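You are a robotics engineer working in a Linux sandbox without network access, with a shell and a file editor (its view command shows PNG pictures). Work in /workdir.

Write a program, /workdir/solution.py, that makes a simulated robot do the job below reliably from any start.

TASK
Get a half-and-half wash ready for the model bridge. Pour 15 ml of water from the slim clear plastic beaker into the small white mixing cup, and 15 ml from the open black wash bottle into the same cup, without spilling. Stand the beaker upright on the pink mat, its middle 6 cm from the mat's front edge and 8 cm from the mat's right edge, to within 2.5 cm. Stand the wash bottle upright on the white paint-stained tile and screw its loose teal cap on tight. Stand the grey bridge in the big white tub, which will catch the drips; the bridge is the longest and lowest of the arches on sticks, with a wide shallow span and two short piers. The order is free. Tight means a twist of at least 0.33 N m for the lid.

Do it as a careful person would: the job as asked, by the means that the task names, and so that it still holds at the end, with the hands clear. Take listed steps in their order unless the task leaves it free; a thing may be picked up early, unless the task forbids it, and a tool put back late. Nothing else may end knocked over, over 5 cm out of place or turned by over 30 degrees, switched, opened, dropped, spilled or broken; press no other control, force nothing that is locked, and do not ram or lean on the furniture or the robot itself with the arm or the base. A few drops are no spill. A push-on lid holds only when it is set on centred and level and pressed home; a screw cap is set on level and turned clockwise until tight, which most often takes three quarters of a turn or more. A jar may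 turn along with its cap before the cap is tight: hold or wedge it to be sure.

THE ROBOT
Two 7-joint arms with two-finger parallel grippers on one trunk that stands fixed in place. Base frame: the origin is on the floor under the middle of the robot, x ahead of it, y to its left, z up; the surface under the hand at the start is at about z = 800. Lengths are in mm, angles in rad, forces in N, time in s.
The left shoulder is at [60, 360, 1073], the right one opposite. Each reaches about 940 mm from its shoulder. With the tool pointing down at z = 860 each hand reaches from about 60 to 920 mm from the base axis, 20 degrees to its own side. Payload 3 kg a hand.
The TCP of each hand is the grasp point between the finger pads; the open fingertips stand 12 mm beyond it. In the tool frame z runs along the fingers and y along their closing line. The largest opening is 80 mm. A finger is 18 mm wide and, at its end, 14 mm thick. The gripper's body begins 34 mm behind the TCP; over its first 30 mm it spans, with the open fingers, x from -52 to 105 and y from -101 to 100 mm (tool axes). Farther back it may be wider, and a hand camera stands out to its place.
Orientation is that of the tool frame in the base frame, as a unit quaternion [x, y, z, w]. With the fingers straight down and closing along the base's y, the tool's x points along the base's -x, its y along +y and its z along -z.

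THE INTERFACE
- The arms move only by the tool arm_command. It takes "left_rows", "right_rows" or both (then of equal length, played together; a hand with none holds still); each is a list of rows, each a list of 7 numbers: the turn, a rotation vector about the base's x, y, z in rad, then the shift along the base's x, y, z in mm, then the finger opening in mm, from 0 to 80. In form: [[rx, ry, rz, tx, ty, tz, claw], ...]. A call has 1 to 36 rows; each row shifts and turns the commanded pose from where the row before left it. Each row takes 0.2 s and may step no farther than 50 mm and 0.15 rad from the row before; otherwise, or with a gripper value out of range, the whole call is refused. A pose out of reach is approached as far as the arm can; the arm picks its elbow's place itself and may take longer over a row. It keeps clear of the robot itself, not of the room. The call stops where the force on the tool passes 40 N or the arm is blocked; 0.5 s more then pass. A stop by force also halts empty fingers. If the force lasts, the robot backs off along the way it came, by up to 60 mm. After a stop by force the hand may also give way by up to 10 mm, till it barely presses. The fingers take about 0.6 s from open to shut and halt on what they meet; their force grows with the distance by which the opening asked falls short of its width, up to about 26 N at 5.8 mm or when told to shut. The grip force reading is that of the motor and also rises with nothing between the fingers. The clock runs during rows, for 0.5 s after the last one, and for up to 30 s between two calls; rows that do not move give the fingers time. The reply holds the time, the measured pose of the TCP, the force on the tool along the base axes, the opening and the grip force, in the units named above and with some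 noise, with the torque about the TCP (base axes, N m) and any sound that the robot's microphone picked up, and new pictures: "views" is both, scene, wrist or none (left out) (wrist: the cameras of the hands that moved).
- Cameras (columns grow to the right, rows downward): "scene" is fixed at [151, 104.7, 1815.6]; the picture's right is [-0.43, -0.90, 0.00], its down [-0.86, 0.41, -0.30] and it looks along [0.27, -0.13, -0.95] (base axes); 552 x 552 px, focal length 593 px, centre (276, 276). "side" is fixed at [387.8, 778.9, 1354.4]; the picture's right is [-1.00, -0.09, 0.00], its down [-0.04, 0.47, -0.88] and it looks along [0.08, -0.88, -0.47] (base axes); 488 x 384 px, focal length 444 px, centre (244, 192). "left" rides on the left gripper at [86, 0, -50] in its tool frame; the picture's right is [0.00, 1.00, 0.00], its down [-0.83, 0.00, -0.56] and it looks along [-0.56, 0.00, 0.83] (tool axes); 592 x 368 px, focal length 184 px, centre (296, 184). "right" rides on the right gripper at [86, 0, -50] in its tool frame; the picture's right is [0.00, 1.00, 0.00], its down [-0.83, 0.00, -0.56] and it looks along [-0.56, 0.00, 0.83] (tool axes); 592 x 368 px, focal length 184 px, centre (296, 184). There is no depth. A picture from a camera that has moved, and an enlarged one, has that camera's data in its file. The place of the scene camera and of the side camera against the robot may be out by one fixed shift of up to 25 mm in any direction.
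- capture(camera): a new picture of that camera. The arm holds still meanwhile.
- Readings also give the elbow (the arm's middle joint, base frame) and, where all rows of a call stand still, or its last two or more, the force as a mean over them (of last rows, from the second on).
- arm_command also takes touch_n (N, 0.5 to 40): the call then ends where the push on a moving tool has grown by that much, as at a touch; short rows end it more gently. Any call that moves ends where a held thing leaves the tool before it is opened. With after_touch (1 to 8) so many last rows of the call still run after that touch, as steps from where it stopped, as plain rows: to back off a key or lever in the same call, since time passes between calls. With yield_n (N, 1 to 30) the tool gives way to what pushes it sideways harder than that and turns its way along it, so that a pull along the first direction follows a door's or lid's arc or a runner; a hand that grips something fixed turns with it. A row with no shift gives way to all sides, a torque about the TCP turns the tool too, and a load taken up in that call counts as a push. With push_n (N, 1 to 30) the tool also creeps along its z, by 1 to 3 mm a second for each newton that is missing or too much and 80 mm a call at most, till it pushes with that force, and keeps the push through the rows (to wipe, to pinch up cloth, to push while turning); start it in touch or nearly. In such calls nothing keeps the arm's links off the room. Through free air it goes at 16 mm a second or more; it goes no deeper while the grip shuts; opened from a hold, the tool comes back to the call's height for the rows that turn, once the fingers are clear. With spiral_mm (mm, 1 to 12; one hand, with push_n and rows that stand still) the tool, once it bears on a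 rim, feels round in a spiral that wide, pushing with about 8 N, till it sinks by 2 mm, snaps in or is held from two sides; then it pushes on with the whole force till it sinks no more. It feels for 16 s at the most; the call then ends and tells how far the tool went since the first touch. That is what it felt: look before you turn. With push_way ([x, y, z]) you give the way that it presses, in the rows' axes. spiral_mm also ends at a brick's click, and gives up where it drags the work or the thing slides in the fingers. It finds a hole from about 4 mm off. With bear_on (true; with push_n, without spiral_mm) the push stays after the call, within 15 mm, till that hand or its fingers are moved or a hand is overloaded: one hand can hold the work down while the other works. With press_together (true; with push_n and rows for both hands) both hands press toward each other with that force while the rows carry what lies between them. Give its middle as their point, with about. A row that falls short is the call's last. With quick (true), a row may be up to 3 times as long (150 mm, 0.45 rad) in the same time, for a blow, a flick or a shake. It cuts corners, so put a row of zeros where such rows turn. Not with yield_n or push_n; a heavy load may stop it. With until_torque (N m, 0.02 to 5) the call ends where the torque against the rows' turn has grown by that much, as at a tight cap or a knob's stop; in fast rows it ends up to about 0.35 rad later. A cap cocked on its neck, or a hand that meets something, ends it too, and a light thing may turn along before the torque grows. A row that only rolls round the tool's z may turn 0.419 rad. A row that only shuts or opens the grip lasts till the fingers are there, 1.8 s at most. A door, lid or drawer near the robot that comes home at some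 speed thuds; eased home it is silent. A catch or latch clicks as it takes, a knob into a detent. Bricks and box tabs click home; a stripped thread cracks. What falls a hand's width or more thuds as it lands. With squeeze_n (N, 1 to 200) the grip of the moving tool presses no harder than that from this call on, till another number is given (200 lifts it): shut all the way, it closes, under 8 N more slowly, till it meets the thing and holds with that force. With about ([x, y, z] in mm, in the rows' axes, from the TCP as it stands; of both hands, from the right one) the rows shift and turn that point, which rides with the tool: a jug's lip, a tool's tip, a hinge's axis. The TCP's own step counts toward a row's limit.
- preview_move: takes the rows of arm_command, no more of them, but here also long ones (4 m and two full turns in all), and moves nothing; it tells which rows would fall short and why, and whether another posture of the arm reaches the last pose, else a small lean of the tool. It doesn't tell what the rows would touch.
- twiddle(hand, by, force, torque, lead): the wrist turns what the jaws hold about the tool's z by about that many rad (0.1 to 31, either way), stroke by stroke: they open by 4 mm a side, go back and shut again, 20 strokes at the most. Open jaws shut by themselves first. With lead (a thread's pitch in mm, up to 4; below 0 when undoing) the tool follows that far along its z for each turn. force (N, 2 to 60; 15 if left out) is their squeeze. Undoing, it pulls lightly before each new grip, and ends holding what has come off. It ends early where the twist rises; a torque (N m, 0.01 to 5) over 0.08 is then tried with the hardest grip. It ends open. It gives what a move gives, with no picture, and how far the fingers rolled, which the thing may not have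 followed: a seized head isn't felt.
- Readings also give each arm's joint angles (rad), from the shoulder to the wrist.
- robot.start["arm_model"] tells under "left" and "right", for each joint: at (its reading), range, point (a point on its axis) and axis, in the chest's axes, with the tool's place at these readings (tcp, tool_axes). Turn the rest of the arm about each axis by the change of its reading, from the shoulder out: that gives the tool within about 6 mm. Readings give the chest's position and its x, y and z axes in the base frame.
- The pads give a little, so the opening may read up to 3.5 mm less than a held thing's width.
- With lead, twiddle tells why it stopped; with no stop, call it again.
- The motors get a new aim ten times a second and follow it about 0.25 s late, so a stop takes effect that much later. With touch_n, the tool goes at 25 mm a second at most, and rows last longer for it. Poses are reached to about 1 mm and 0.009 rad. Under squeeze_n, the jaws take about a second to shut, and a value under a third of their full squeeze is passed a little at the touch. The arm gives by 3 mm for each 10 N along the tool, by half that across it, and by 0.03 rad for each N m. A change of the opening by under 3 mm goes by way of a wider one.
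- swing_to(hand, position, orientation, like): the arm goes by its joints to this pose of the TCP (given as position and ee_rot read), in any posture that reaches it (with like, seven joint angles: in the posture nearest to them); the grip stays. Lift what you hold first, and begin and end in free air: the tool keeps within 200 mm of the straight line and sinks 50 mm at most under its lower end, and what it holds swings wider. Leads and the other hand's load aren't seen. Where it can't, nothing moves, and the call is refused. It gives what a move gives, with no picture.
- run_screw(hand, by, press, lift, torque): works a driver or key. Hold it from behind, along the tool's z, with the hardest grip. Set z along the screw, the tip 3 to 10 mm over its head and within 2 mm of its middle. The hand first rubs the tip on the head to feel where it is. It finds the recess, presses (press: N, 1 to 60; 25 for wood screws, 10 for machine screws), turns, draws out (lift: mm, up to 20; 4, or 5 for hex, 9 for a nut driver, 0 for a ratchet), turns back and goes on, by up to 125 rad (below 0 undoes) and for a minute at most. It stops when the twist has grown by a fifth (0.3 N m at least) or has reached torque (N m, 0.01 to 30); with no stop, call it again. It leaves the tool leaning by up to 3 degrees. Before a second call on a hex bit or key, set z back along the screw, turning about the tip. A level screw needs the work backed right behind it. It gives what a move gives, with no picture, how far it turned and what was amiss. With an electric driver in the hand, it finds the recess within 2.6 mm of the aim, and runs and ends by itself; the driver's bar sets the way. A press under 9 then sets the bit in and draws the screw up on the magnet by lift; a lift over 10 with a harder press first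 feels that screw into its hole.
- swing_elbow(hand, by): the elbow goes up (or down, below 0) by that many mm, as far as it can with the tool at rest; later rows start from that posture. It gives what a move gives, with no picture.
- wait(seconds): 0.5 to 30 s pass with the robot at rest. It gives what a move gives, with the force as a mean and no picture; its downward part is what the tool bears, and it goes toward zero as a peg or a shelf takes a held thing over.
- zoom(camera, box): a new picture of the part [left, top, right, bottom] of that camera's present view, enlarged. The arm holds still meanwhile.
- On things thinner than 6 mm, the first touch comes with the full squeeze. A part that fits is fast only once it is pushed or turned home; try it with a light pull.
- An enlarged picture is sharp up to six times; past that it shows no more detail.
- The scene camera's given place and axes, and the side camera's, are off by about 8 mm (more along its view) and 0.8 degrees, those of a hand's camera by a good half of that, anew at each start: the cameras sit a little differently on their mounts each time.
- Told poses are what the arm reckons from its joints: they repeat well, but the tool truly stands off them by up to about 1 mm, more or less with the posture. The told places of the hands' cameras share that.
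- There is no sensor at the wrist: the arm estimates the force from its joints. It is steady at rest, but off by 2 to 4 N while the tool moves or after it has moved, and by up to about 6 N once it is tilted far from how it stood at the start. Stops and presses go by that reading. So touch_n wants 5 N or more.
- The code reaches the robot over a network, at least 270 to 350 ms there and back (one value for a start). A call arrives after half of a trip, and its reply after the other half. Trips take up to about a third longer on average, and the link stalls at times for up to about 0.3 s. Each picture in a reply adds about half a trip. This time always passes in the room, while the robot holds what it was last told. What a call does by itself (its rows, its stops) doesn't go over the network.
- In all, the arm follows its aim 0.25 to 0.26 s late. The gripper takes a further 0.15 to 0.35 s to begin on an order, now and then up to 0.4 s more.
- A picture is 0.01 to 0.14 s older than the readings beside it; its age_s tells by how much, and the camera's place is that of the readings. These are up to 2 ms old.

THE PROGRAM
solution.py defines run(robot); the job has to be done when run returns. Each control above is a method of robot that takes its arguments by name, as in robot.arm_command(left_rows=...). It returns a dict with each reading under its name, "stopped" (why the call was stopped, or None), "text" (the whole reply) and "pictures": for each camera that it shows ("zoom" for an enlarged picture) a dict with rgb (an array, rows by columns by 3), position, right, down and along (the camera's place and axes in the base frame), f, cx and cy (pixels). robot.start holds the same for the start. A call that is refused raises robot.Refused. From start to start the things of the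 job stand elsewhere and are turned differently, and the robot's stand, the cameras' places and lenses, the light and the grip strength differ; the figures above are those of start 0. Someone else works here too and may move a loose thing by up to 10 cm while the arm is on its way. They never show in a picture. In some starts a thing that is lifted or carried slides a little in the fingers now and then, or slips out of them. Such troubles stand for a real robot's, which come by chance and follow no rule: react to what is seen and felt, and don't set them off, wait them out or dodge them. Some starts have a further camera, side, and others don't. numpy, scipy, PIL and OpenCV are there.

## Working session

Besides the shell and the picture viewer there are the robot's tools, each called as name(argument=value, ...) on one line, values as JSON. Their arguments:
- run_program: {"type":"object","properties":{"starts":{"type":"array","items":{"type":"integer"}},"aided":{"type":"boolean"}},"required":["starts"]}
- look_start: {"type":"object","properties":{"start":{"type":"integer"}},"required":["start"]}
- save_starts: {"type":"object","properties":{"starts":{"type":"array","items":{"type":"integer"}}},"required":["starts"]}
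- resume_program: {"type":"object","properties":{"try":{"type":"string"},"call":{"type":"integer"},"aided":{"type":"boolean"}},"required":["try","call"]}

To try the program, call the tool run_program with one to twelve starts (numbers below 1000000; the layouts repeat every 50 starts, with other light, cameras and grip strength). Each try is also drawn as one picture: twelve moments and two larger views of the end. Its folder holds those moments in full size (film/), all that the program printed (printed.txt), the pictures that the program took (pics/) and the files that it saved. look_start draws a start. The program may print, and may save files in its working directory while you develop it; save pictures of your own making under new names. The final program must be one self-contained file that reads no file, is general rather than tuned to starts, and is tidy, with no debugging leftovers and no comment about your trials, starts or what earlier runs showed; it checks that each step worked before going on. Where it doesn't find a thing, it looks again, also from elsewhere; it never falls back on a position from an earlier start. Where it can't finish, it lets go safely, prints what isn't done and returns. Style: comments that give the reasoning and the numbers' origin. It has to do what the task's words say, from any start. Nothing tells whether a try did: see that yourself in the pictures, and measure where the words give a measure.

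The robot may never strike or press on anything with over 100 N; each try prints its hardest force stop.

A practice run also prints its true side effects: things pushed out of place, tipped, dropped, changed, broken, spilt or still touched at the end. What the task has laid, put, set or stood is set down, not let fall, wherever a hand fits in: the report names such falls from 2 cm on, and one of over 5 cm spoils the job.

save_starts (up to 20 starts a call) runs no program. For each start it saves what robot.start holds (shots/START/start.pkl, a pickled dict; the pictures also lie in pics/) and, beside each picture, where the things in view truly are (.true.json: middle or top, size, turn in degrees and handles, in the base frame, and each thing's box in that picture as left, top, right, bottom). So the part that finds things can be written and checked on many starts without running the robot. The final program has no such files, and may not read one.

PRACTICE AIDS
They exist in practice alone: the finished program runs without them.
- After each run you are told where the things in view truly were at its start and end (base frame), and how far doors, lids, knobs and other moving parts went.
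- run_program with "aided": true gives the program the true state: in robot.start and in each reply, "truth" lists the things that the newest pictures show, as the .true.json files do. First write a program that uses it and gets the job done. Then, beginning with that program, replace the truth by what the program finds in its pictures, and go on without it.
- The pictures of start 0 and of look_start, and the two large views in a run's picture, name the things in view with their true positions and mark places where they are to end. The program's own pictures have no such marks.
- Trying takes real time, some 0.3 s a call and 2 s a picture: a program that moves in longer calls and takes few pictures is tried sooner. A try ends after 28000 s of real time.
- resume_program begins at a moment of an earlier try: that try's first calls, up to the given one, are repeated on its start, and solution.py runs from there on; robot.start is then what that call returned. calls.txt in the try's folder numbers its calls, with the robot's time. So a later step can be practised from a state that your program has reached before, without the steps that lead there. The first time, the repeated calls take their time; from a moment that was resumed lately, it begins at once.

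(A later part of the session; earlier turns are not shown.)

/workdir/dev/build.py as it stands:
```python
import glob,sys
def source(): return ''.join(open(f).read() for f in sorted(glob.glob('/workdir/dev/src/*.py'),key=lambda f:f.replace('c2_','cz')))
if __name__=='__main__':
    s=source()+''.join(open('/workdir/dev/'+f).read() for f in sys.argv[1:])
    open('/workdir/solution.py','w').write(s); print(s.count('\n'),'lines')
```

run_program(starts=[232,233,234,236,239,240], aided=true)

```text
start 232: the program ran to its end; ended at 207 s after 87 calls; force stops 0; side effects: none; picture: runs/051_start232/film.png
truly, at the start (base frame, mm): water beaker middle [404.0, -160.0, 836.0], turned 178.0 degrees; mixing cup middle [480.0, -190.0, 821.0], turned 118.0 degrees; craft mat middle [850.0, 20.0, 792.0], turned -90.0 degrees; wash bottle middle [483.0, -88.0, 845.0], turned 118.0 degrees; palette tile middle [430.0, 67.0, 803.0], turned -60.0 degrees; low model bridge arch middle [821.0, 159.0, 810.0], turned -104.0 degrees; slop tub middle [368.0, 266.0, 840.0], turned 102.0 degrees; booth fan switch middle [756.0, 142.0, 1181.0], turned to -24.0 degrees (shut -24.0, open 24.0); booth light switch middle [770.0, 88.0, 1181.0], turned to 24.0 degrees (shut -24.0, open 24.0); left-hand brick wing wall middle [782.0, 324.0, 811.0], turned -121.0 degrees; left-hand stone wing wall middle [737.0, 385.0, 811.0], turned -85.0 degrees; right-hand stone wing wall middle [645.0, -32.0, 806.0], turned -88.0 degrees; lid middle [370.0, 170.0, 808.0], turned -90.0 degrees; stone tunnel portal middle [928.0, 255.0, 833.0], turned -92.0 degrees; brick tunnel portal middle [866.0, 362.0, 817.0], turned -63.0 degrees; left-hand stone wing wall middle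 [789.0, -27.0, 806.0], turned -94.0 degrees
truly, at the end (base frame, mm): water beaker middle [404.0, -160.0, 836.0], turned 178.0 degrees; mixing cup middle [480.0, -190.0, 821.0], turned 118.0 degrees; craft mat middle [850.0, 20.0, 792.0], turned -90.0 degrees; wash bottle middle [483.0, -88.0, 845.0], turned 118.0 degrees; palette tile middle [430.0, 67.0, 803.0], turned -60.0 degrees; low model bridge arch middle [409.0, 239.0, 879.0], turned 42.0 degrees; slop tub middle [368.0, 266.0, 840.0], turned 102.0 degrees; lid middle [370.0, 170.0, 808.0], turned -90.0 degrees; airbrush trigger middle [667.0, 550.0, 893.0], slid to -0.0 (shut 0.0, open 4.0); airbrush middle [673.0, 550.0, 842.0], turned -90.0 degrees; sponge middle [595.0, 650.0, 816.0]; left-hand stone wing wall middle [737.0, 385.0, 811.0], turned -85.0 degrees; booth fan switch middle [756.0, 142.0, 1181.0], turned to -24.0 degrees (shut -24.0, open 24.0)
truly, parts that move: booth fan switch turns from -24 (shut) to 24 (open) degrees: -24 at the start, -24 to -24 on the way, -24 at the end; booth light switch turns from -24 (shut) to 24 (open) degrees: 24 at the start, 24 to 24 on the way, 24 at the end; small spray bottle trigger turns from 0 (shut) to 20 (open) degrees: -0 at the start, -0 to -0 on the way, -0 at the end; airbrush trigger slides from 0 (shut) to 4 (open) mm: -0 at the start, -0 to -0 on the way, -0 at the end
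drop at 0.75
Trouble: the bridge has slipped out of the fingers

start 233: the program ran to its end; ended at 209 s after 87 calls; force stops 0; side effects: none; picture: runs/051_start233/film.png
truly, at the start (base frame, mm): water beaker middle [508.0, -208.0, 836.0], turned 151.0 degrees; mixing cup middle [325.0, -125.0, 821.0], turned 106.0 degrees; craft mat middle [850.0, 20.0, 792.0], turned -90.0 degrees; wash bottle middle [444.0, -56.0, 845.0], turned 37.0 degrees; palette tile middle [496.0, 91.0, 805.0], turned -29.0 degrees; low model bridge arch middle [821.0, 159.0, 810.0], turned -104.0 degrees; slop tub middle [454.0, 378.0, 840.0], turned 163.0 degrees; booth fan switch middle [756.0, 142.0, 1181.0], turned to -24.0 degrees (shut -24.0, open 24.0); booth light switch middle [770.0, 88.0, 1181.0], turned to 24.0 degrees (shut -24.0, open 24.0); flat paintbrush middle [705.0, -340.0, 806.0], turned 86.0 degrees; mixing cup middle [760.0, -390.0, 823.0], turned -70.0 degrees; left-hand brick wing wall middle [645.0, -174.0, 806.0], turned -87.0 degrees; left-hand brick wing wall middle [782.0, 323.0, 811.0], turned -121.0 degrees; left-hand stone wing wall middle [737.0, 385.0, 811.0], turned -85.0 degrees; right-hand brick wing wall middle [640.0, -105.0, 806.0], turned -93.0 degrees; stone tunnel portal middle [928.0, 255.0, 833.0], turned -92.0 degrees
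truly, at the end (base frame, mm): water beaker middle [508.0, -208.0, 836.0], turned 151.0 degrees; mixing cup middle [325.0, -125.0, 821.0], turned 106.0 degrees; craft mat middle [850.0, 20.0, 792.0], turned -90.0 degrees; wash bottle middle [444.0, -56.0, 845.0], turned 37.0 degrees; palette tile middle [496.0, 91.0, 805.0], turned -29.0 degrees; low model bridge arch middle [447.0, 336.0, 860.0], turned 30.0 degrees; slop tub middle [455.0, 376.0, 840.0], turned 161.0 degrees; lid middle [370.0, 170.0, 808.0], turned -90.0 degrees; airbrush trigger middle [667.0, 550.0, 893.0], slid to -0.0 (shut 0.0, open 4.0); airbrush nozzle cap middle [677.0, 431.0, 811.0], turned -76.0 degrees; airbrush middle [673.0, 550.0, 842.0], turned -90.0 degrees; sponge middle [595.0, 650.0, 816.0]; left-hand stone wing wall middle [737.0, 385.0, 811.0], turned -85.0 degrees; booth fan switch middle [756.0, 142.0, 1181.0], turned to -24.0 degrees (shut -24.0, open 24.0)
truly, parts that move: booth fan switch turns from -24 (shut) to 24 (open) degrees: -24 at the start, -24 to -24 on the way, -24 at the end; booth light switch turns from -24 (shut) to 24 (open) degrees: 24 at the start, 24 to 24 on the way, 24 at the end; airbrush trigger slides from 0 (shut) to 4 (open) mm: -0 at the start, -0 to -0 on the way, -0 at the end
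drop at 0.76
Trouble: the bridge has slipped out of the fingers

start 234: the program ran to its end; ended at 184 s after 82 calls; force stops 0; side effects: none; picture: runs/051_start234/film.png
truly, at the start (base frame, mm): water beaker middle [454.0, -269.0, 836.0], turned 18.0 degrees; mixing cup middle [373.0, -317.0, 821.0], turned -66.0 degrees; craft mat middle [850.0, 70.0, 792.0], turned -90.0 degrees; wash bottle middle [338.0, -169.0, 845.0], turned -30.0 degrees; palette tile middle [393.0, -12.0, 803.0], turned 38.0 degrees; low model bridge arch middle [821.0, 209.0, 810.0], turned -104.0 degrees; slop tub middle [372.0, 459.0, 840.0], turned 112.0 degrees; booth fan switch middle [756.0, 192.0, 1181.0], turned to -24.0 degrees (shut -24.0, open 24.0); booth light switch middle [770.0, 138.0, 1181.0], turned to 24.0 degrees (shut -24.0, open 24.0); flat paintbrush middle [705.0, -290.0, 806.0], turned 86.0 degrees; mixing cup middle [760.0, -340.0, 823.0], turned -70.0 degrees; left-hand brick wing wall middle [645.0, -124.0, 806.0], turned -87.0 degrees; lid middle [370.0, 220.0, 808.0], turned -90.0 degrees; right-hand stone wing wall middle [645.0, 18.0, 806.0], turned -88.0 degrees; rinse jar middle [810.0, -470.0, 842.0], turned -90.0 degrees; left-hand brick wing wall middle [782.0, 374.0, 811.0], turned -121.0 degrees
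truly, at the end (base frame, mm): water beaker middle [454.0, -269.0, 836.0], turned 18.0 degrees; mixing cup middle [373.0, -317.0, 821.0], turned -66.0 degrees; craft mat middle [850.0, 70.0, 792.0], turned -90.0 degrees; wash bottle middle [338.0, -169.0, 845.0], turned -30.0 degrees; palette tile middle [393.0, -12.0, 803.0], turned 38.0 degrees; low model bridge arch middle [416.0, 377.0, 803.0], turned -136.0 degrees; slop tub middle [372.0, 459.0, 840.0], turned 112.0 degrees; lid middle [370.0, 220.0, 808.0], turned -90.0 degrees; booth fan switch middle [756.0, 192.0, 1181.0], turned to -24.0 degrees (shut -24.0, open 24.0); right-hand stone wing wall middle [645.0, 18.0, 806.0], turned -88.0 degrees; booth light switch middle [770.0, 138.0, 1181.0], turned to 24.0 degrees (shut -24.0, open 24.0); right-hand brick wing wall middle [640.0, -54.0, 806.0], turned -93.0 degrees
truly, parts that move: booth fan switch turns from -24 (shut) to 24 (open) degrees: -24 at the start, -24 to -24 on the way, -24 at the end; booth light switch turns from -24 (shut) to 24 (open) degrees: 24 at the start, 24 to 24 on the way, 24 at the end; airbrush trigger slides from 0 (shut) to 4 (open) mm: -0 at the start, -0 to -0 on the way, -0 at the end
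drop at 0.88
Trouble: the bridge has slipped out of the fingers

start 236: the program ran to its end; ended at 225 s after 84 calls; force stops 0; side effects: none; picture: runs/051_start236/film.png
truly, at the start (base frame, mm): water beaker middle [368.0, -279.0, 836.0], turned 80.0 degrees; mixing cup middle [390.0, -145.0, 821.0], turned -150.0 degrees; craft mat middle [850.0, 70.0, 792.0], turned -90.0 degrees; wash bottle middle [495.0, 95.0, 845.0], turned 132.0 degrees; palette tile middle [352.0, -23.0, 803.0], turned -49.0 degrees; low model bridge arch middle [822.0, 209.0, 810.0], turned -104.0 degrees; slop tub middle [376.0, 117.0, 840.0], turned 4.0 degrees; booth fan switch middle [756.0, 192.0, 1181.0], turned to -24.0 degrees (shut -24.0, open 24.0); booth light switch middle [770.0, 138.0, 1181.0], turned to 24.0 degrees (shut -24.0, open 24.0); left-hand brick wing wall middle [645.0, -124.0, 806.0], turned -87.0 degrees; lid middle [370.0, 220.0, 808.0], turned -90.0 degrees; flat paintbrush middle [705.0, -290.0, 806.0], turned 86.0 degrees; right-hand brick wing wall middle [640.0, -55.0, 806.0], turned -93.0 degrees; mixing cup middle [760.0, -340.0, 823.0], turned -70.0 degrees; left-hand brick wing wall middle [792.0, -138.0, 806.0], turned -92.0 degrees; right-hand stone wing wall middle [645.0, 18.0, 806.0], turned -88.0 degrees
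truly, at the end (base frame, mm): water beaker middle [368.0, -279.0, 836.0], turned 80.0 degrees; mixing cup middle [390.0, -145.0, 821.0], turned -150.0 degrees; craft mat middle [850.0, 70.0, 792.0], turned -90.0 degrees; wash bottle middle [495.0, 95.0, 845.0], turned 132.0 degrees; palette tile middle [352.0, -23.0, 803.0], turned -49.0 degrees; low model bridge arch middle [581.0, 201.0, 807.0], turned -62.0 degrees; slop tub middle [376.0, 117.0, 840.0], turned 4.0 degrees; lid middle [370.0, 220.0, 808.0], turned -90.0 degrees; booth fan switch middle [756.0, 192.0, 1181.0], turned to -24.0 degrees (shut -24.0, open 24.0); right-hand stone wing wall middle [645.0, 18.0, 806.0], turned -88.0 degrees; booth light switch middle [770.0, 138.0, 1181.0], turned to 24.0 degrees (shut -24.0, open 24.0); right-hand brick wing wall middle [640.0, -55.0, 806.0], turned -93.0 degrees
truly, parts that move: booth fan switch turns from -24 (shut) to 24 (open) degrees: -24 at the start, -24 to -24 on the way, -24 at the end; booth light switch turns from -24 (shut) to 24 (open) degrees: 24 at the start, 24 to 24 on the way, 24 at the end; airbrush trigger slides from 0 (shut) to 4 (open) mm: -0 at the start, -0 to -0 on the way, -0 at the end
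drop at 0.27
Trouble: the bridge has slipped out of the fingers

start 239: the program ran to its end; ended at 193 s after 86 calls; force stops 0; side effects: none; picture: runs/051_start239/film.png
truly, at the start (base frame, mm): water beaker middle [399.0, -371.0, 836.0], turned 10.0 degrees; mixing cup middle [438.0, -216.0, 821.0], turned -144.0 degrees; craft mat middle [900.0, 70.0, 792.0], turned -90.0 degrees; wash bottle middle [473.0, 2.0, 845.0], turned 146.0 degrees; palette tile middle [550.0, 153.0, 805.0], turned -55.0 degrees; low model bridge arch middle [871.0, 209.0, 810.0], turned -104.0 degrees; slop tub middle [490.0, 359.0, 840.0], turned 49.0 degrees; booth fan switch middle [806.0, 192.0, 1181.0], turned to -24.0 degrees (shut -24.0, open 24.0); booth light switch middle [820.0, 138.0, 1181.0], turned to 24.0 degrees (shut -24.0, open 24.0); lid middle [420.0, 220.0, 808.0], turned -90.0 degrees; flat paintbrush middle [755.0, -290.0, 806.0], turned 86.0 degrees; mixing cup middle [810.0, -340.0, 823.0], turned -70.0 degrees; left-hand brick wing wall middle [695.0, -124.0, 806.0], turned -87.0 degrees; airbrush trigger middle [717.0, 600.0, 893.0], slid to -0.0 (shut 0.0, open 4.0); left-hand stone wing wall middle [787.0, 435.0, 811.0], turned -85.0 degrees; left-hand brick wing wall middle [832.0, 374.0, 811.0], turned -121.0 degrees
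truly, at the end (base frame, mm): water beaker middle [399.0, -371.0, 836.0], turned 10.0 degrees; mixing cup middle [438.0, -216.0, 821.0], turned -144.0 degrees; craft mat middle [900.0, 70.0, 792.0], turned -90.0 degrees; wash bottle middle [473.0, 2.0, 845.0], turned 146.0 degrees; palette tile middle [550.0, 153.0, 805.0], turned -55.0 degrees; low model bridge arch middle [661.0, 222.0, 810.0], turned -78.0 degrees; slop tub middle [490.0, 359.0, 840.0], turned 49.0 degrees; lid middle [420.0, 220.0, 808.0], turned -90.0 degrees; booth fan switch middle [806.0, 192.0, 1181.0], turned to -24.0 degrees (shut -24.0, open 24.0); right-hand stone wing wall middle [695.0, 18.0, 806.0], turned -88.0 degrees; booth light switch middle [820.0, 138.0, 1181.0], turned to 24.0 degrees (shut -24.0, open 24.0); right-hand brick wing wall middle [690.0, -54.0, 806.0], turned -93.0 degrees
truly, parts that move: booth fan switch turns from -24 (shut) to 24 (open) degrees: -24 at the start, -24 to -24 on the way, -24 at the end; booth light switch turns from -24 (shut) to 24 (open) degrees: 24 at the start, 24 to 24 on the way, 24 at the end; airbrush trigger slides from 0 (shut) to 4 (open) mm: -0 at the start, -0 to -0 on the way, -0 at the end
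drop at 0.29
Trouble: the bridge has slipped out of the fingers

start 240: the program ran to its end; ended at 244 s after 86 calls; force stops 0; side effects: none; picture: runs/051_start240/film.png
truly, at the start (base frame, mm): water beaker middle [447.0, -523.0, 836.0], turned 92.0 degrees; mixing cup middle [474.0, -195.0, 821.0], turned 78.0 degrees; craft mat middle [900.0, -30.0, 792.0], turned -90.0 degrees; wash bottle middle [535.0, 70.0, 845.0], turned 137.0 degrees; palette tile middle [415.0, -67.0, 803.0], turned 73.0 degrees; low model bridge arch middle [871.0, 109.0, 810.0], turned -104.0 degrees; slop tub middle [424.0, 336.0, 840.0], turned -13.0 degrees; booth fan switch middle [806.0, 92.0, 1181.0], turned to -24.0 degrees (shut -24.0, open 24.0); booth light switch middle [820.0, 38.0, 1181.0], turned to 24.0 degrees (shut -24.0, open 24.0); lid middle [420.0, 120.0, 808.0], turned -90.0 degrees; right-hand stone wing wall middle [695.0, -82.0, 806.0], turned -88.0 degrees; right-hand brick wing wall middle [690.0, -155.0, 806.0], turned -93.0 degrees; left-hand brick wing wall middle [695.0, -224.0, 806.0], turned -87.0 degrees
truly, at the end (base frame, mm): water beaker middle [447.0, -523.0, 836.0], turned 92.0 degrees; mixing cup middle [474.0, -195.0, 821.0], turned 78.0 degrees; craft mat middle [900.0, -30.0, 792.0], turned -90.0 degrees; wash bottle middle [535.0, 70.0, 845.0], turned 137.0 degrees; palette tile middle [415.0, -67.0, 803.0], turned 73.0 degrees; low model bridge arch middle [536.0, 205.0, 803.0], turned -119.0 degrees; slop tub middle [424.0, 336.0, 840.0], turned -13.0 degrees; lid middle [420.0, 120.0, 808.0], turned -90.0 degrees; booth fan switch middle [806.0, 92.0, 1181.0], turned to -24.0 degrees (shut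 -24.0, open 24.0); right-hand stone wing wall middle [695.0, -82.0, 806.0], turned -88.0 degrees; booth light switch middle [820.0, 38.0, 1181.0], turned to 24.0 degrees (shut -24.0, open 24.0); right-hand brick wing wall middle [690.0, -155.0, 806.0], turned -93.0 degrees
truly, parts that move: booth fan switch turns from -24 (shut) to 24 (open) degrees: -24 at the start, -24 to -24 on the way, -24 at the end; booth light switch turns from -24 (shut) to 24 (open) degrees: 24 at the start, 24 to 24 on the way, 24 at the end; airbrush trigger slides from 0 (shut) to 4 (open) mm: -0 at the start, -0 to -0 on the way, -0 at the end
drop at 0.61
Trouble: the bridge has slipped out of the fingers
```

```bash
cd /workdir/dev; python3 build.py; cmp ../solution.py final_v3.py && echo same; wc -l ../solution.py; grep -n "def find_bridge" -A140 src/g_job.py
```

```text
1700 lines
same
1700 ../solution.py
375:    def find_bridge(self):
376-        """Look into the booth, then over the bench in front of it."""
377-        hand, corner = self.hands[0], self.room.corner
378-        places = self.places(corner[0] + np.array([-260, 380]), corner[1] + np.array([300, 1050]), self.bridge)
379-        for x, y, z, pitch in ((40, 690, 170, 60), (90, 660, 130, 45), (-150, 600, 230, 35), (-150, 800, 230, 35)):
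380-            stop = Stop("peer", poses(corner + [x, y, z], np.array([0, 15, 30]), pitch))
381-            with contextlib.suppress(HemmedIn):
382-                self.swing([(hand, None, [[stop]])])
383-                hand.open()
384-                place, yaw, match = self.bridge.search([hand.view()], places)
385-                if match > 0.6:
386-                    self.bridge.place, self.bridge.yaw = place, yaw
387-                    return
388-        raise Trouble("the bridge is not in sight")
389-
390-    def tub_mouth(self, hand):
391-        """The shares of the tub's mouth that show other than bench, and that show the bridge's violet grey."""
392-        rings = np.arange(15, 46, 10)[:, None, None] * unit(np.arange(0, 360, 10))
393-        _, blue, pink, free = hand.view().sample(self.tub.place + self.tub.height * UP + rings)
394-        return [(free * part).sum() / max(free.sum(), 1) for part in (blue > 0.2, (blue > 0.3) & (pink > 0.15))]
395-
396-    def stand_bridge(self):
397-        if self.bridge.stood:
398-            return
399-        self.need(self.tub)
400-        self.find_bridge()
401-        try:
402-            hand = self.take(self.bridge, self.standing_ways(self.bridge.place, np.array([self.bridge.yaw])))
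403-        except HemmedIn:
404-            self.draw_bridge_out()
405-            hand = self.take(self.bridge, self.standing_ways(self.bridge.place, np.array([self.bridge.yaw])))
406-        for _ in range(5):
407-            hand.go(self.plan(hand, self.into_tub(hand.grip))["beside"], pace=30)
408-            if not self.look(hand, self.tub):
409-                route = self.plan(hand, self.into_tub(hand.grip)[1:])
410-                hand.go(route["hang"], pace=30)
411-                if self.tub_mouth(hand)[0] > 0.85:
412-                    break
413-        else:
414-            raise Trouble("the tub is not under the bridge")
415-        if hand.lower(route["stand"]) > 15:
416-            raise Trouble("the bridge does not reach the tub's floor")
417-        hand.open()
418-        hand.go(route["leave"], route["away"], pace=20)
419-        self.bridge.place, self.bridge.stood = self.tub.place, self.tub_mouth(hand)[1] > 0.05
420-        if not self.bridge.stood:
421-            raise Trouble("the bridge did not stay in the tub")
422-        self.park(hand)
423-
424-
425-def attempt(job, step):
426-    """Try a step up to seven times, clearing up and looking afresh in between. Tells whether it worked."""
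427-    lost = False
428-    for _ in range(7):
429-        try:
430-            if lost or not job.calibrated:
431-                job.survey()
432-            step()
433-            return True
434-        except (Trouble, job.robot.Refused) as trouble:
435-            print("Trouble:", trouble)
436-            lost = not isinstance(trouble, Moved)
437-            job.recover()
438-            if isinstance(trouble, Spoilt):
439-                break
440-    return False
441-
442-
443-def run(robot):
444-    job = Job(robot)
445-    undone = {job.pour_wash: "pour 15 ml from the wash bottle",
446-              job.pour_water: "pour 15 ml of water",
447-              job.stand_beaker: "stand the beaker on the mat",
448-              job.close_bottle: "cap the bottle and stand it on the tile",
449-              job.stand_bridge: "stand the bridge in the tub"}
450-    try:
451-        for step in list(undone):
452-            # Without the wash in the cup, the water can't be measured.
453-            if (step != job.pour_water or job.bottle.done()) and attempt(job, step):
454-                del undone[step]
455-    except Exception as trouble:            # whatever it is, no hand may be left holding something
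456-        print("Giving up:", repr(trouble))
457-        job.let_go()
458-    for name in undone.values():
459-        print("Not done:", name)
```

```bash
cd /workdir/dev; cat lg.sh; cat t_drop.py; ls -d /workdir/*/051* /workdir/051* 2>/dev/null; ls /workdir
```

```text
#!/bin/bash
# lg.sh run from to [width]
awk -v a=$2 -v b=$3 '$1+0>0{n=$1+0} n>=a&&n<=b' /workdir/runs/$1/log.txt | sed -e "s/ q \[[^]]*\]//" -e 's/ T [^g]*g / g /' | cut -c1-${4:-170}
SKIP=('pour_wash','pour_water','close_bottle','stand_beaker')
Vessel.done=lambda s:True
_go=Hand.go; _N=[0]
def _g(self,*stops,pace=40):
    if _sys._getframe(1).f_code.co_name=='stand_bridge' and self.grip and _N[0]<9:
        u=(self.robot.start['left_position'][0]*7.3)%1*1.7+.2-_N[0]; _N[0]+=1
        if u<1:
            _N[0]=9; path=self.line(stops[0],pace); k=max(int(u*len(path)),1); path=path[:k+3]
            axes=np.vstack([self.axes()[None],aim(path[:,3],path[:,4])])
            rows=np.c_[Rotation.from_matrix(axes[1:]@axes[:-1].transpose(0,2,1)).as_rotvec(),np.diff(np.vstack([self.read('position'),path[:,:3]]),axis=0),np.where(np.arange(len(path))>=k-1,60,0)]
            self.readings.update(self.robot.arm_command(**{self.side+'_rows':rows.tolist()})); print('drop at %.2f'%u)
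            self.heading=path[-1,3]; self.command(np.zeros((4,6)))
    _go(self,*stops,pace=pace)
Hand.go=_g
_fb=Job.find_bridge
class _Done(BaseException): pass
def _f(self):
    try: _fb(self)
    finally:
        if _N[0]==9: _save(self); raise _Done()
Job.find_bridge=_f
_run2=run
def run(robot):
    try: _run2(robot)
    except _Done: pass
/workdir/runs/051_start232
/workdir/runs/051_start233
/workdir/runs/051_start234
/workdir/runs/051_start236
/workdir/runs/051_start239
/workdir/runs/051_start240
dev
pics
runs
shots
solution.py
start0
v
```

```bash
cd /workdir/dev; cat src/a_head.py src/b_view.py
```

```text
"""Mix a half-and-half wash, put its vessels away and stand the model bridge in the tub.

The hand cameras first survey the bench and calibrate themselves on its grain. Each step then
plans the hand, its headings and the arm's posture against a model of the bench, looks again from
close by before it grips, pours or sets down, and checks what came of it.

Lengths are in mm, in the base frame. Headings, pitches and tilts are in degrees, joints in rad.
"""
import collections
import contextlib
import itertools

import cv2
import numpy as np
from scipy.ndimage import map_coordinates, maximum_filter1d
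from scipy.optimize import least_squares
from scipy.spatial.distance import cdist
from scipy.spatial.transform import Rotation

TABLE = 800.0
MAT_THICKNESS = 2.0
BOOTH_FLOOR = 7.0
CUP_RADIUS, CUP_HEIGHT = 24.0, 42.0
MEASURE = 15.0              # ml from each vessel
RATE = 2.23                 # ml that a degree of tilt brings above the lip; by chance the same for both vessels
DRAIN = 0.21                # per ml: how fully a dip drains what stands above the lip
PIVOT = 4                   # degrees by which a vessel may tip when it slides a little in the fingers
HANDS = ("left", "right")
UP = np.array([0.0, 0.0, 1.0])


class Trouble(Exception):
    """A step cannot go on as it was planned."""


class Moved(Trouble):
    """A thing has been found in a new place."""


class Spoilt(Trouble):
    """Trying again would not put it right."""


class HemmedIn(Trouble):
    """No hand has room for what is to be done with a thing."""


# ---------------------------------------------------------------------------------- geometry

def unit(heading):
    """The level direction with that heading."""
    a = np.radians(heading)
    return np.stack([np.cos(a), np.sin(a), np.zeros_like(a)], -1)


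def aim(heading, pitch):
    """Tool axes with the camera's side toward heading and the fingers closing level.

    At pitch 0 the fingers point down; as it grows they point along the heading, camera on top.
    """
    heading, pitch = np.broadcast_arrays(np.asarray(heading, float), np.radians(pitch))
    ahead, c, s = unit(heading), np.cos(pitch)[..., None], np.sin(pitch)[..., None]
    x, z = c * ahead + s * UP, s * ahead - c * UP
    return np.stack([x, np.cross(z, x), z], -1)


def at_height(point, z):
    return np.array([point[0], point[1], z], float)


def grid(xs, ys, z):
    x, y = np.meshgrid(xs, ys, indexing="ij")
    return np.stack([x, y, np.full(x.shape, float(z))], -1)


def norm(v):
    return np.linalg.norm(v, axis=-1)


def ramp(value, zero, one):
    """A soft threshold: 0 at zero, 1 at one."""
    return np.clip((value - zero) / (one - zero), 0, 1)


# ---------------------------------------------------------------------------------- pictures

class View:
    """A picture of a hand camera, with the camera's pose corrected for how it sits on its mount."""

    def __init__(self, picture, mount, wood=(0.0, 0.0), gap=80.0, hidden=()):
        axes = np.array([picture[k] for k in ("right", "down", "along")]).T
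        axes = Rotation.from_matrix(axes).as_matrix()
        self.origin = np.array(picture["position"]) + axes @ mount[:3]
        self.axes = axes @ Rotation.from_rotvec(mount[3:]).as_matrix()
        self.rgb, self.f = picture["rgb"], picture["f"]
        self.centre = np.array([picture["cx"], picture["cy"]]) - 0.5
        self.wood, self.gap, self.hidden, self._maps = wood, gap, hidden, None

    def pixel(self, points):
        d = (points - self.origin) @ self.axes
        return self.centre + self.f * d[..., :2] / np.maximum(d[..., 2:], 1.0)

    def on_table(self, pixels):
        rays = np.c_[(pixels - self.centre) / self.f, np.ones(len(pixels))] @ self.axes.T
        return self.origin + rays * (TABLE - self.origin[2]) / rays[:, 2:]

    def sample(self, points):
        """Lightness, blueness, pinkness and visibility (0 to 1) where these points show."""
        if self._maps is None:
            self._maps = self._make_maps()
        uv = self.pixel(points).astype(np.float32).reshape(-1, 2)
        count = len(uv)
        uv = np.resize(uv, (count // 1000 + 1, 1000, 2))      # remap limits a map's sides
        values = cv2.remap(self._maps, uv, None, cv2.INTER_LINEAR).reshape(-1, 4)[:count]
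        return values.T.reshape(4, *points.shape[:-1])

    def shows(self, point, reach):
        """Whether all within reach of the point is in view, and from well above."""
        steep = norm(point - self.origin) < 1.8 * (self.origin - point)[2]
        return steep and self.sample(point + reach * unit(np.arange(0, 360, 45)))[3].min() > 0.9

    def _make_maps(self):
        # Colour ratios against the bare wood cancel exposure, shade and the camera's cast. The
        # mat is 0.75 pinker and 0.14 bluer than the wood; that share is taken out, so that
        # blueness is 0 on both, 0.3 through water, 0.45 on white or grey and 1.1 on teal.
        r, g, b = np.log(cv2.GaussianBlur(self.rgb.astype(np.float32), (0, 0), 0.6) + 4).transpose(2, 0, 1)
        pink = (r + b) / 2 - g - self.wood[1]
        blue = b - r - self.wood[0] - 0.19 * pink
        # The gripper's body and fingers, traced in the picture, in units of the focal length.
        free = np.ones(r.shape, np.float32)
        inner, outer, root = self.gap / 250 - 0.04, self.gap / 200 + 0.28, self.gap / 150 + 0.72
        for s in (-1, 1):
            shape = [(s * inner, 0.21), (s * outer, 0.21), (s * root, 0.72), (s * 2, 0.72), (s * 2, 2),
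                     (0, 2), (0, 0.72), (s * inner, 0.72)]
            cv2.fillPoly(free, [np.int32(self.centre + self.f * np.array(shape))], 0)
        for centre, radius in self.hidden:           # spheres round what the hand holds
            ball = centre + radius * aim(*np.mgrid[0:360:30, 0:181:30])[..., 2].reshape(-1, 3)
            cv2.fillConvexPoly(free, cv2.convexHull(np.int32(self.pixel(ball).clip(-3000, 3000))), 0)
        return np.dstack([(r + g + b) / 3, blue, pink, free]).astype(np.float32)


def wood_colour(pictures):
    """Blueness and pinkness of the bench's wood (red over green over blue) in one camera."""
    points = grid(np.arange(250, 600, 10), np.arange(-600, 600, 10), TABLE)
    _, blue, pink, free = np.hstack([View(p, np.zeros(6)).sample(points) for p in pictures])
    wood = (free > 0.9) & (blue < -0.25) & (np.abs(pink) < 0.15)
    return np.median(blue[wood]), np.median(pink[wood])


def grain_matches(views, search):
    """Pairs of pixels in two views that show the same patch of wood, each with a weight matrix."""
    cell, half = 1.5, 14                    # 40 mm patches hold enough grain to be told apart
    points = grid(np.arange(170, 720, cell), np.arange(-700, 700, cell), TABLE)
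    grain, usable = [], []
    for view in views:
        light, blue, pink, free = view.sample(points)
        grain.append(cv2.GaussianBlur(light, (0, 0), 0.6) - cv2.GaussianBlur(light, (0, 0), 5))
        steep = norm(points - view.origin) < 1.5 * (view.origin[2] - TABLE)
        wood = (free > 0.9) & steep & (np.abs(blue) < 0.15) & (np.abs(pink) < 0.15)
        usable.append(cv2.blur(wood.astype(np.float32), (2 * half + 7,) * 2) > 0.99)
    matches, wide = [], half + search
    for a, b in itertools.combinations(range(len(views)), 2):
        for i, j in np.argwhere((usable[a] & usable[b])[wide:-wide:half, wide:-wide:half]) * half + wide:
            fit = cv2.matchTemplate(grain[b][i - wide:i + wide + 1, j - wide:j + wide + 1],
                                    grain[a][i - half:i + half + 1, j - half:j + half + 1], cv2.TM_CCOEFF_NORMED)
            r, c = np.unravel_index(fit.argmax(), fit.shape)
            if fit[r, c] < 0.65 or min(r, c) == 0 or max(r, c) == 2 * search:
                continue
            # The peak's curvature gives its place between cells, and tells that a match says
            # little along the grain.
            n = fit[r - 1:r + 2, c - 1:c + 2].astype(float)
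            mixed = (n[2, 2] + n[0, 0] - n[0, 2] - n[2, 0]) / 4
            curve = -np.array([[n[2, 1] + n[0, 1] - 2 * n[1, 1], mixed], [mixed, n[1, 2] + n[1, 0] - 2 * n[1, 1]]])
            sharp, ways = np.linalg.eigh(curve)
            if sharp[0] < 0.002:
                continue
            shift = np.array([r, c]) - search + np.linalg.solve(curve, [n[2, 1] - n[0, 1], n[1, 2] - n[1, 0]]) / 2
            weight = (ways * np.sqrt(np.minimum(sharp / (1.02 - fit[r, c]), 1))).T
            matches.append((a, b, views[a].pixel(points[i, j]),
                            views[b].pixel(points[i, j] + at_height(shift * cell, 0)), weight))
    return matches


def calibrate(pictures, wood):
    """The shift and turn of a camera on its mount under which its views of the table agree."""
    mount = np.zeros(6)
    for search in (14, 4):
        matches = grain_matches([View(p, mount, wood) for p in pictures], search)
        if len(matches) < 40:
            raise Trouble("too little of the bench is in view to calibrate a hand camera")
        first, second, pixels_a, pixels_b, weights = map(np.array, zip(*matches))

        def misses(guess):
            miss = np.zeros((len(first), 3))
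            for k, picture in enumerate(pictures):
                view = View(picture, guess)
                miss[first == k] += view.on_table(pixels_a[first == k])
                miss[second == k] -= view.on_table(pixels_b[second == k])
            return (weights @ miss[:, :2, None]).ravel()

        for scale in (2, 0.3):
            mount = least_squares(misses, mount, loss="cauchy", f_scale=scale, x_scale=[1] * 3 + [0.003] * 3).x
    return mount


def find_mat_corner(views):
    """The front right corner of the pink mat, whose edges run along the bench's."""
    xs, ys = np.arange(300, 900, 2.0), np.arange(-800, 800, 2.0)
    _, _, pink, free = np.stack([v.sample(grid(xs, ys, TABLE + MAT_THICKNESS)) for v in views], 1)
    seen = free > 0.9
    mat = ((pink > 0.37) & seen).sum(0) > 0.5 * np.maximum(seen.sum(0), 1)
    rows = np.flatnonzero(mat.sum(1) * 2 > 500)                  # the mat is 940 wide
    if not len(rows):
        raise Trouble("the pink mat is not in view")
    columns = np.flatnonzero(mat[rows[0]:rows[0] + 60].mean(0) > 0.5)
    return np.array([xs[rows[0]] - 1, ys[columns[0]] - 1, TABLE])
```

```bash
cd /workdir/dev; for s in 232 233 234 236 239 240; do echo == $s; grep -v '^ *[0-9]' ../runs/051_start$s/printed.txt | tail -5 | cut -c1-200; tail -12 ../runs/051_start$s/log.txt | cut -c1-150; done
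```

```text
== 232
drop at 0.75
Trouble: the bridge has slipped out of the fingers
    plan left ['peer'] 2 0.1s [[30.0, 45.0]]
82 find_bridge/swing/swing l 195.1 [640.4, 209.0, 930.1] q [0.29, 0.26, 0.02, 2.21, -1.45, 0.56, -1.06] F [0.7, 2.3, 0.7] T -0.11 -0.04 g 80.2 0.1 
83 _f/find_bridge/picture l 
    search bridge 1 28473 [789.7 376.4 807. ] 274 0.18 err [380.7 137.4]
    plan left ['peer'] 5 0.1s [[30.0, 35.0]]
84 find_bridge/swing/swing l 199.6 [400.7, 148.8, 1030.2] q [1.01, -0.48, -0.27, 2.71, -0.93, 0.94, -1.26] F [0.2, -0.1, -0.2] T -0.03 0.0 g 80.2 0.0 
85 _f/find_bridge/picture l 
    search bridge 1 28473 [811.5 -99.9 802. ] 273 0.33 err [ 402.5 -338.9]
    plan left ['peer'] 17 0.0s [[0.0, 35.0]]
86 find_bridge/swing/swing l 206.8 [400.6, 349.2, 1029.9] q [-0.53, -0.54, 0.28, 2.7, -2.43, -0.44, -0.81] F [0.4, 2.5, 1.2] T -0.22 -0.08 g 80.2 0.0 
87 _f/find_bridge/picture l 
    search bridge 1 28473 [419.6 317.3 800. ] 206 0.22 err [10.6 78.3]
== 233
drop at 0.76
Trouble: the bridge has slipped out of the fingers
    plan left ['peer'] 2 0.1s [[30.0, 45.0]]
82 find_bridge/swing/swing l 192.1 [640.5, 211.0, 930.0] q [0.29, 0.26, 0.02, 2.21, -1.45, 0.56, -1.06] F [0.1, 0.0, 1.0] T 0.04 0.04 g 79.9 0.1 
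83 _f/find_bridge/picture l 
    search bridge 1 28340 [923.6 280.7 807. ] 316 0.20 err [476.6 -55.3]
    plan left ['peer'] 5 0.1s [[30.0, 35.0]]
84 find_bridge/swing/swing l 197.8 [401.1, 150.8, 1030.3] q [1.02, -0.48, -0.27, 2.71, -0.93, 0.94, -1.27] F [0.4, 0.3, -0.5] T 0.02 0.23 g 79.9 0.1 
85 _f/find_bridge/picture l 
    search bridge 1 28340 [426.6 474.5 800. ] 322 0.28 err [-20.4 138.5]
    plan left ['peer'] 17 0.0s [[0.0, 35.0]]
86 find_bridge/swing/swing l 208.8 [401.0, 350.6, 1030.1] q [-0.53, -0.54, 0.29, 2.7, -2.45, -0.45, -0.79] F [1.0, 0.3, 0.0] T -0.04 -0.01 g 79.9 0.0 
87 _f/find_bridge/picture l 
    search bridge 1 28340 [495.9 140.  800. ] 271 0.23 err [  48.9 -196. ]
== 234
drop at 0.88
Trouble: the bridge has slipped out of the fingers
    plan left ['peer'] 5 0.1s [[30.0, 60.0]]
77 find_bridge/swing/swing l 173.8 [589.9, 289.4, 970.1] q [0.16, 0.02, 0.08, 2.48, -1.89, 0.69, -0.73] F [-1.6, 0.6, 0.7] T -0.05 0.11 g 80.0 0.0 
78 _f/find_bridge/picture l 
    search bridge 1 28916 [892.1 482.3 807. ] 311 0.31 err [476.1 105.3]
    plan left ['peer'] 2 0.1s [[30.0, 45.0]]
79 find_bridge/swing/swing l 177.9 [639.3, 260.9, 929.7] q [0.13, 0.23, 0.08, 2.26, -1.56, 0.51, -1.03] F [0.2, -1.9, 1.5] T 0.08 -0.02 g 80.0 0.0 
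80 _f/find_bridge/picture l 
    search bridge 1 28916 [925.4 338.4 807. ] 317 0.20 err [509.4 -38.6]
    plan left ['peer'] 8 0.1s [[30.0, 35.0]]
81 find_bridge/swing/swing l 183.0 [398.0, 201.2, 1030.4] q [1.28, -0.72, -0.61, 2.8, -1.15, 1.12, -1.23] F [2.0, 0.5, 2.4] T 0.2 0.17 g 80.0 0.0 
82 _f/find_bridge/picture l 
    search bridge 1 28916 [462.5 380.3 800. ] 224 1.00 err [46.5  3.3]
== 236
drop at 0.27
Trouble: the bridge has slipped out of the fingers
78 find_bridge/swing/swing l 189.4 [498.4, 557.6, 1186.1] q [-1.12, -0.7, 0.73, 2.53, -0.21, 0.55, -0.78] F [-2.1, -1.1, -1.1] T -0.13 -0.05 g 80.0 0.
79 find_bridge/swing/swing l 191.9 [590.9, 290.2, 970.1] q [-1.4, -1.0, 1.61, 2.64, -0.4, -0.25, -1.58] F [1.8, -0.5, -0.6] T 0.14 0.03 g 80.0 0.1 
80 _f/find_bridge/picture l 
    search bridge 1 28620 [905.9 313.4 807. ] 3 0.45 err [324.9 112.4]
    plan left ['peer'] 3 0.1s [[30.0, 45.0]]
81 find_bridge/swing/swing l 206.2 [641.0, 261.1, 930.2] q [-1.7, -0.68, 1.9, 2.4, -0.32, -0.03, -1.84] F [2.0, -0.2, 0.6] T 0.01 0.05 g 80.0 0.1 
82 _f/find_bridge/picture l 
    search bridge 1 28620 [929.2 347.7 807. ] 326 0.34 err [348.2 146.7]
    plan left ['peer'] 13 0.1s [[30.0, 35.0]]
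83 find_bridge/swing/swing l 224.4 [400.9, 200.7, 1029.7] q [0.8, -0.59, -0.18, 2.82, -0.93, 0.87, -1.38] F [0.2, -0.3, 1.0] T -0.07 -0.05 g 80.0 0.0 
84 _f/find_bridge/picture l 
    search bridge 1 28620 [591.5 247.4 807. ] 297 0.98 err [10.5 46.4]
== 239
drop at 0.29
Trouble: the bridge has slipped out of the fingers
80 find_bridge/swing/swing l 181.6 [480.4, 647.1, 1073.3] q [-0.21, -0.18, -0.18, 2.37, -1.02, 1.0, -0.3] F [-0.1, 2.1, 0.6] T 0.3 -0.08 g 79.8 0.1 
81 find_bridge/swing/swing l 183.9 [640.5, 291.0, 970.1] q [0.22, 0.14, -0.01, 2.32, -1.87, 0.65, -0.77] F [-1.0, 0.6, 0.8] T 0.14 -0.19 g 79.8 0.1 
82 _f/find_bridge/picture l 
    search bridge 1 28620 [946.2 482.6 807. ] 311 0.35 err [285.2 260.6]
    plan left ['peer'] 2 0.1s [[30.0, 45.0]]
83 find_bridge/swing/swing l 187.5 [690.6, 261.5, 929.9] q [0.17, 0.34, 0.01, 2.1, -1.47, 0.49, -1.14] F [-1.0, 0.6, -0.1] T 0.31 -0.2 g 79.8 0.1 
84 _f/find_bridge/picture l 
    search bridge 1 28620 [980.4 343.4 807. ] 331 0.23 err [319.4 121.4]
    plan left ['peer'] 5 0.1s [[30.0, 35.0]]
85 find_bridge/swing/swing l 192.8 [451.4, 200.8, 1030.3] q [0.52, -0.43, -0.01, 2.72, -0.86, 0.71, -1.48] F [-1.8, 0.6, 0.1] T 0.19 -0.19 g 79.8 0.0 
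86 _f/find_bridge/picture l 
    search bridge 1 28620 [682.8 263.4 807. ] 282 0.93 err [21.8 41.4]
== 240
drop at 0.61
Trouble: the bridge has slipped out of the fingers
80 find_bridge/swing/swing l 202.7 [515.6, 469.5, 1281.5] q [-0.87, -0.78, 0.6, 2.4, -0.08, 0.69, -0.83] F [-1.1, -5.5, 0.4] T 0.44 -0.2 g 79.9 0.0 
81 find_bridge/swing/swing l 205.6 [639.1, 191.4, 970.3] q [-1.39, -1.03, 1.78, 2.38, 0.04, 0.02, -1.87] F [-0.4, -5.0, -0.6] T 0.49 -0.18 g 79.9 0.0 
82 _f/find_bridge/picture l 
    search bridge 1 28431 [957.9 212.5 807. ] 4 0.49 err [421.9   7.5]
    plan left ['peer'] 3 0.1s [[30.0, 45.0]]
83 find_bridge/swing/swing l 224.7 [688.8, 160.7, 930.5] q [-1.72, -0.82, 2.04, 2.12, -0.01, 0.19, -1.97] F [-2.6, -4.0, 0.5] T 0.27 -0.28 g 79.9 0.0 
84 _f/find_bridge/picture l 
    search bridge 1 28431 [976.7 244.1 807. ] 332 0.43 err [440.7  39.1]
    plan left ['peer'] 6 0.1s [[30.0, 35.0]]
85 find_bridge/swing/swing l 243.4 [449.1, 101.1, 1029.5] q [-0.54, -0.78, 1.28, 2.57, 0.28, 0.63, -2.11] F [0.8, -4.0, 0.4] T 0.43 -0.14 g 79.9 0.0 
86 _f/find_bridge/picture l 
    search bridge 1 28431 [579.1 222.  800. ] 241 0.99 err [43.1 17. ]
```

```bash
cd /workdir/dev; sed -n '/^class Bridge/,/^class Vessel/p' src/c2_things.py; sed -n '1,75p' src/c_things.py
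```

```text
class Bridge(Flat):
    """Its place is the middle of the pier with the stick; its x runs from there along the deck."""

    END = 112.5

    def __init__(self):
        corners = [(-13, 27), (112, 27), (113, -28), (87, -28), (85, 2), (49, 10), (13.5, 3), (13, -27), (-13, -27)]
        super().__init__("bridge", corners, 9, np.arange(0, 360, 4.0), blue=(0.36, 0.7), dark=(-0.2, 1.8), step=0.2)
        plate = [(x, y, 5, 17) for x in (0, 33, 66, 99) for y in (-14, 14)]
        self.spheres = np.array(plate + [(-17, -48, 1, 9), (-31, -78, 1, 9)], float)
        self.stood = False

    def columns(self):
        if self.stood:                      # its pier and stick stand out of the tub
            return [(self.place + 140 * UP, 110)]
        return [(self.place + x * unit(self.yaw) + self.height * UP, 34) for x in (8, 50, 92)]


class Vessel(Round):
# ---------------------------------------------------------------------------------- things

COARSE = (2.5, 3.5)         # reaches across the error of a place from a 4 mm grid


class Thing:
    """A thing of known shape and colour; place is the middle of its foot, once it is found.

    blue and dark are the ranges of its top's blueness and of how much darker that is than what
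    lies around it. step is the change of blueness to expect across its outline; for some things
    a change of lightness by shade does as well.
    """

    yaws = np.zeros(1)

    def __init__(self, name, radius, height, blue, dark, step, shade=None):
        self.name, self.radius, self.height = name, radius, height
        self.blue, self.dark, self.step, self.shade = blue, dark, step, shade
        self.place, self.yaw, self.seen, self.spilt = None, 0.0, False, False

    def columns(self):
        """Upright cylinders (middle of the top, radius) that cover the thing."""
        return [(self.place + self.height * UP, self.radius)]

    def contrast(self, lighter, bluer):
        """How much a step from outside to inside looks like the thing's outline; 1 is as expected."""
        return np.maximum(bluer / self.step, np.abs(lighter) / self.shade if self.shade else -1)

    def match(self, views, places, yaws, reach, limit=1.0):
        """How well the thing would explain the pictures (0 to 1) at each of these poses.

        The step is taken between points that lie reach (pixels, mm at least) to either side of the outline.
        """
        total, count = np.zeros((2, len(places)))
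        for view in views:
            points, normals, weights, face = self.outline(view.origin, places, yaws)
            across = normals * np.maximum(reach[0] * norm(points - view.origin) / view.f, reach[1])[..., None]
            inside, outside = view.sample(points - across), view.sample(points + across)
            seen = weights * inside[3] * outside[3]
            share = seen / (seen.sum(1, keepdims=True) + 1e-6)
            edge = (share * np.clip(self.contrast(*(inside - outside)[:2]), -0.3, limit)).sum(1)
            light, blue, _, free = view.sample(face)
            dark = (share * outside[0]).sum(1, keepdims=True) - light
            fits = ramp(np.abs(blue - np.clip(blue, *self.blue)), 0.08, 0)
            fits *= ramp(np.abs(dark - np.clip(dark, *self.dark)), 0.25, 0)
            trust = ramp(seen.sum(1) / weights.sum(1), 0.55, 0.85)
            total += trust * edge * (fits * free).sum(1) / (free.sum(1) + 1e-6)
            count += trust
        return total / np.maximum(count, min(len(views), 2))

    def search(self, views, places):
        """The best of these places, refined, with its yaw and its match."""
        _, blue, _, free = np.stack([v.sample(places[:, None] + self.core) for v in views], 1)
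        places = places[((blue > self.blue[0] - 0.1) * free).sum((0, 2)) > 0.65 * free.sum((0, 2))]
        if not len(places):
            return None, 0.0, 0.0
        scores = np.array([self.match(views, places, np.full(len(places), yaw), COARSE) for yaw in self.yaws])
        k, i = np.unravel_index(scores.argmax(), scores.shape)
        place, yaw = places[i], self.yaws[k]
        for pitch, reach in ((1.8, (2.0, 2.0)), (0.7, (1.2, 0.8)), (0.2, (1.0, 0.4))):
            span = pitch * np.arange(-3, 4)
            turns = yaw + (span if len(self.yaws) > 1 else self.yaws)
            near = np.tile(place + grid(span, span, 0).reshape(-1, 3), (len(turns), 1))
            turns = np.repeat(turns, len(span) ** 2)
            best = self.match(views, near, turns, reach, 1.5).argmax()
            place, yaw = near[best], turns[best]
        return place, yaw, self.match(views, place[None], np.array([yaw]), COARSE)[0]


class Round(Thing):
    """A round thing. What shows of it clearly is a cone between two rings (radius, height)."""

    def __init__(self, name, radius, height, low, high, **colour):
        super().__init__(name, radius, height, **colour)
        self.low, self.high = low, high
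```

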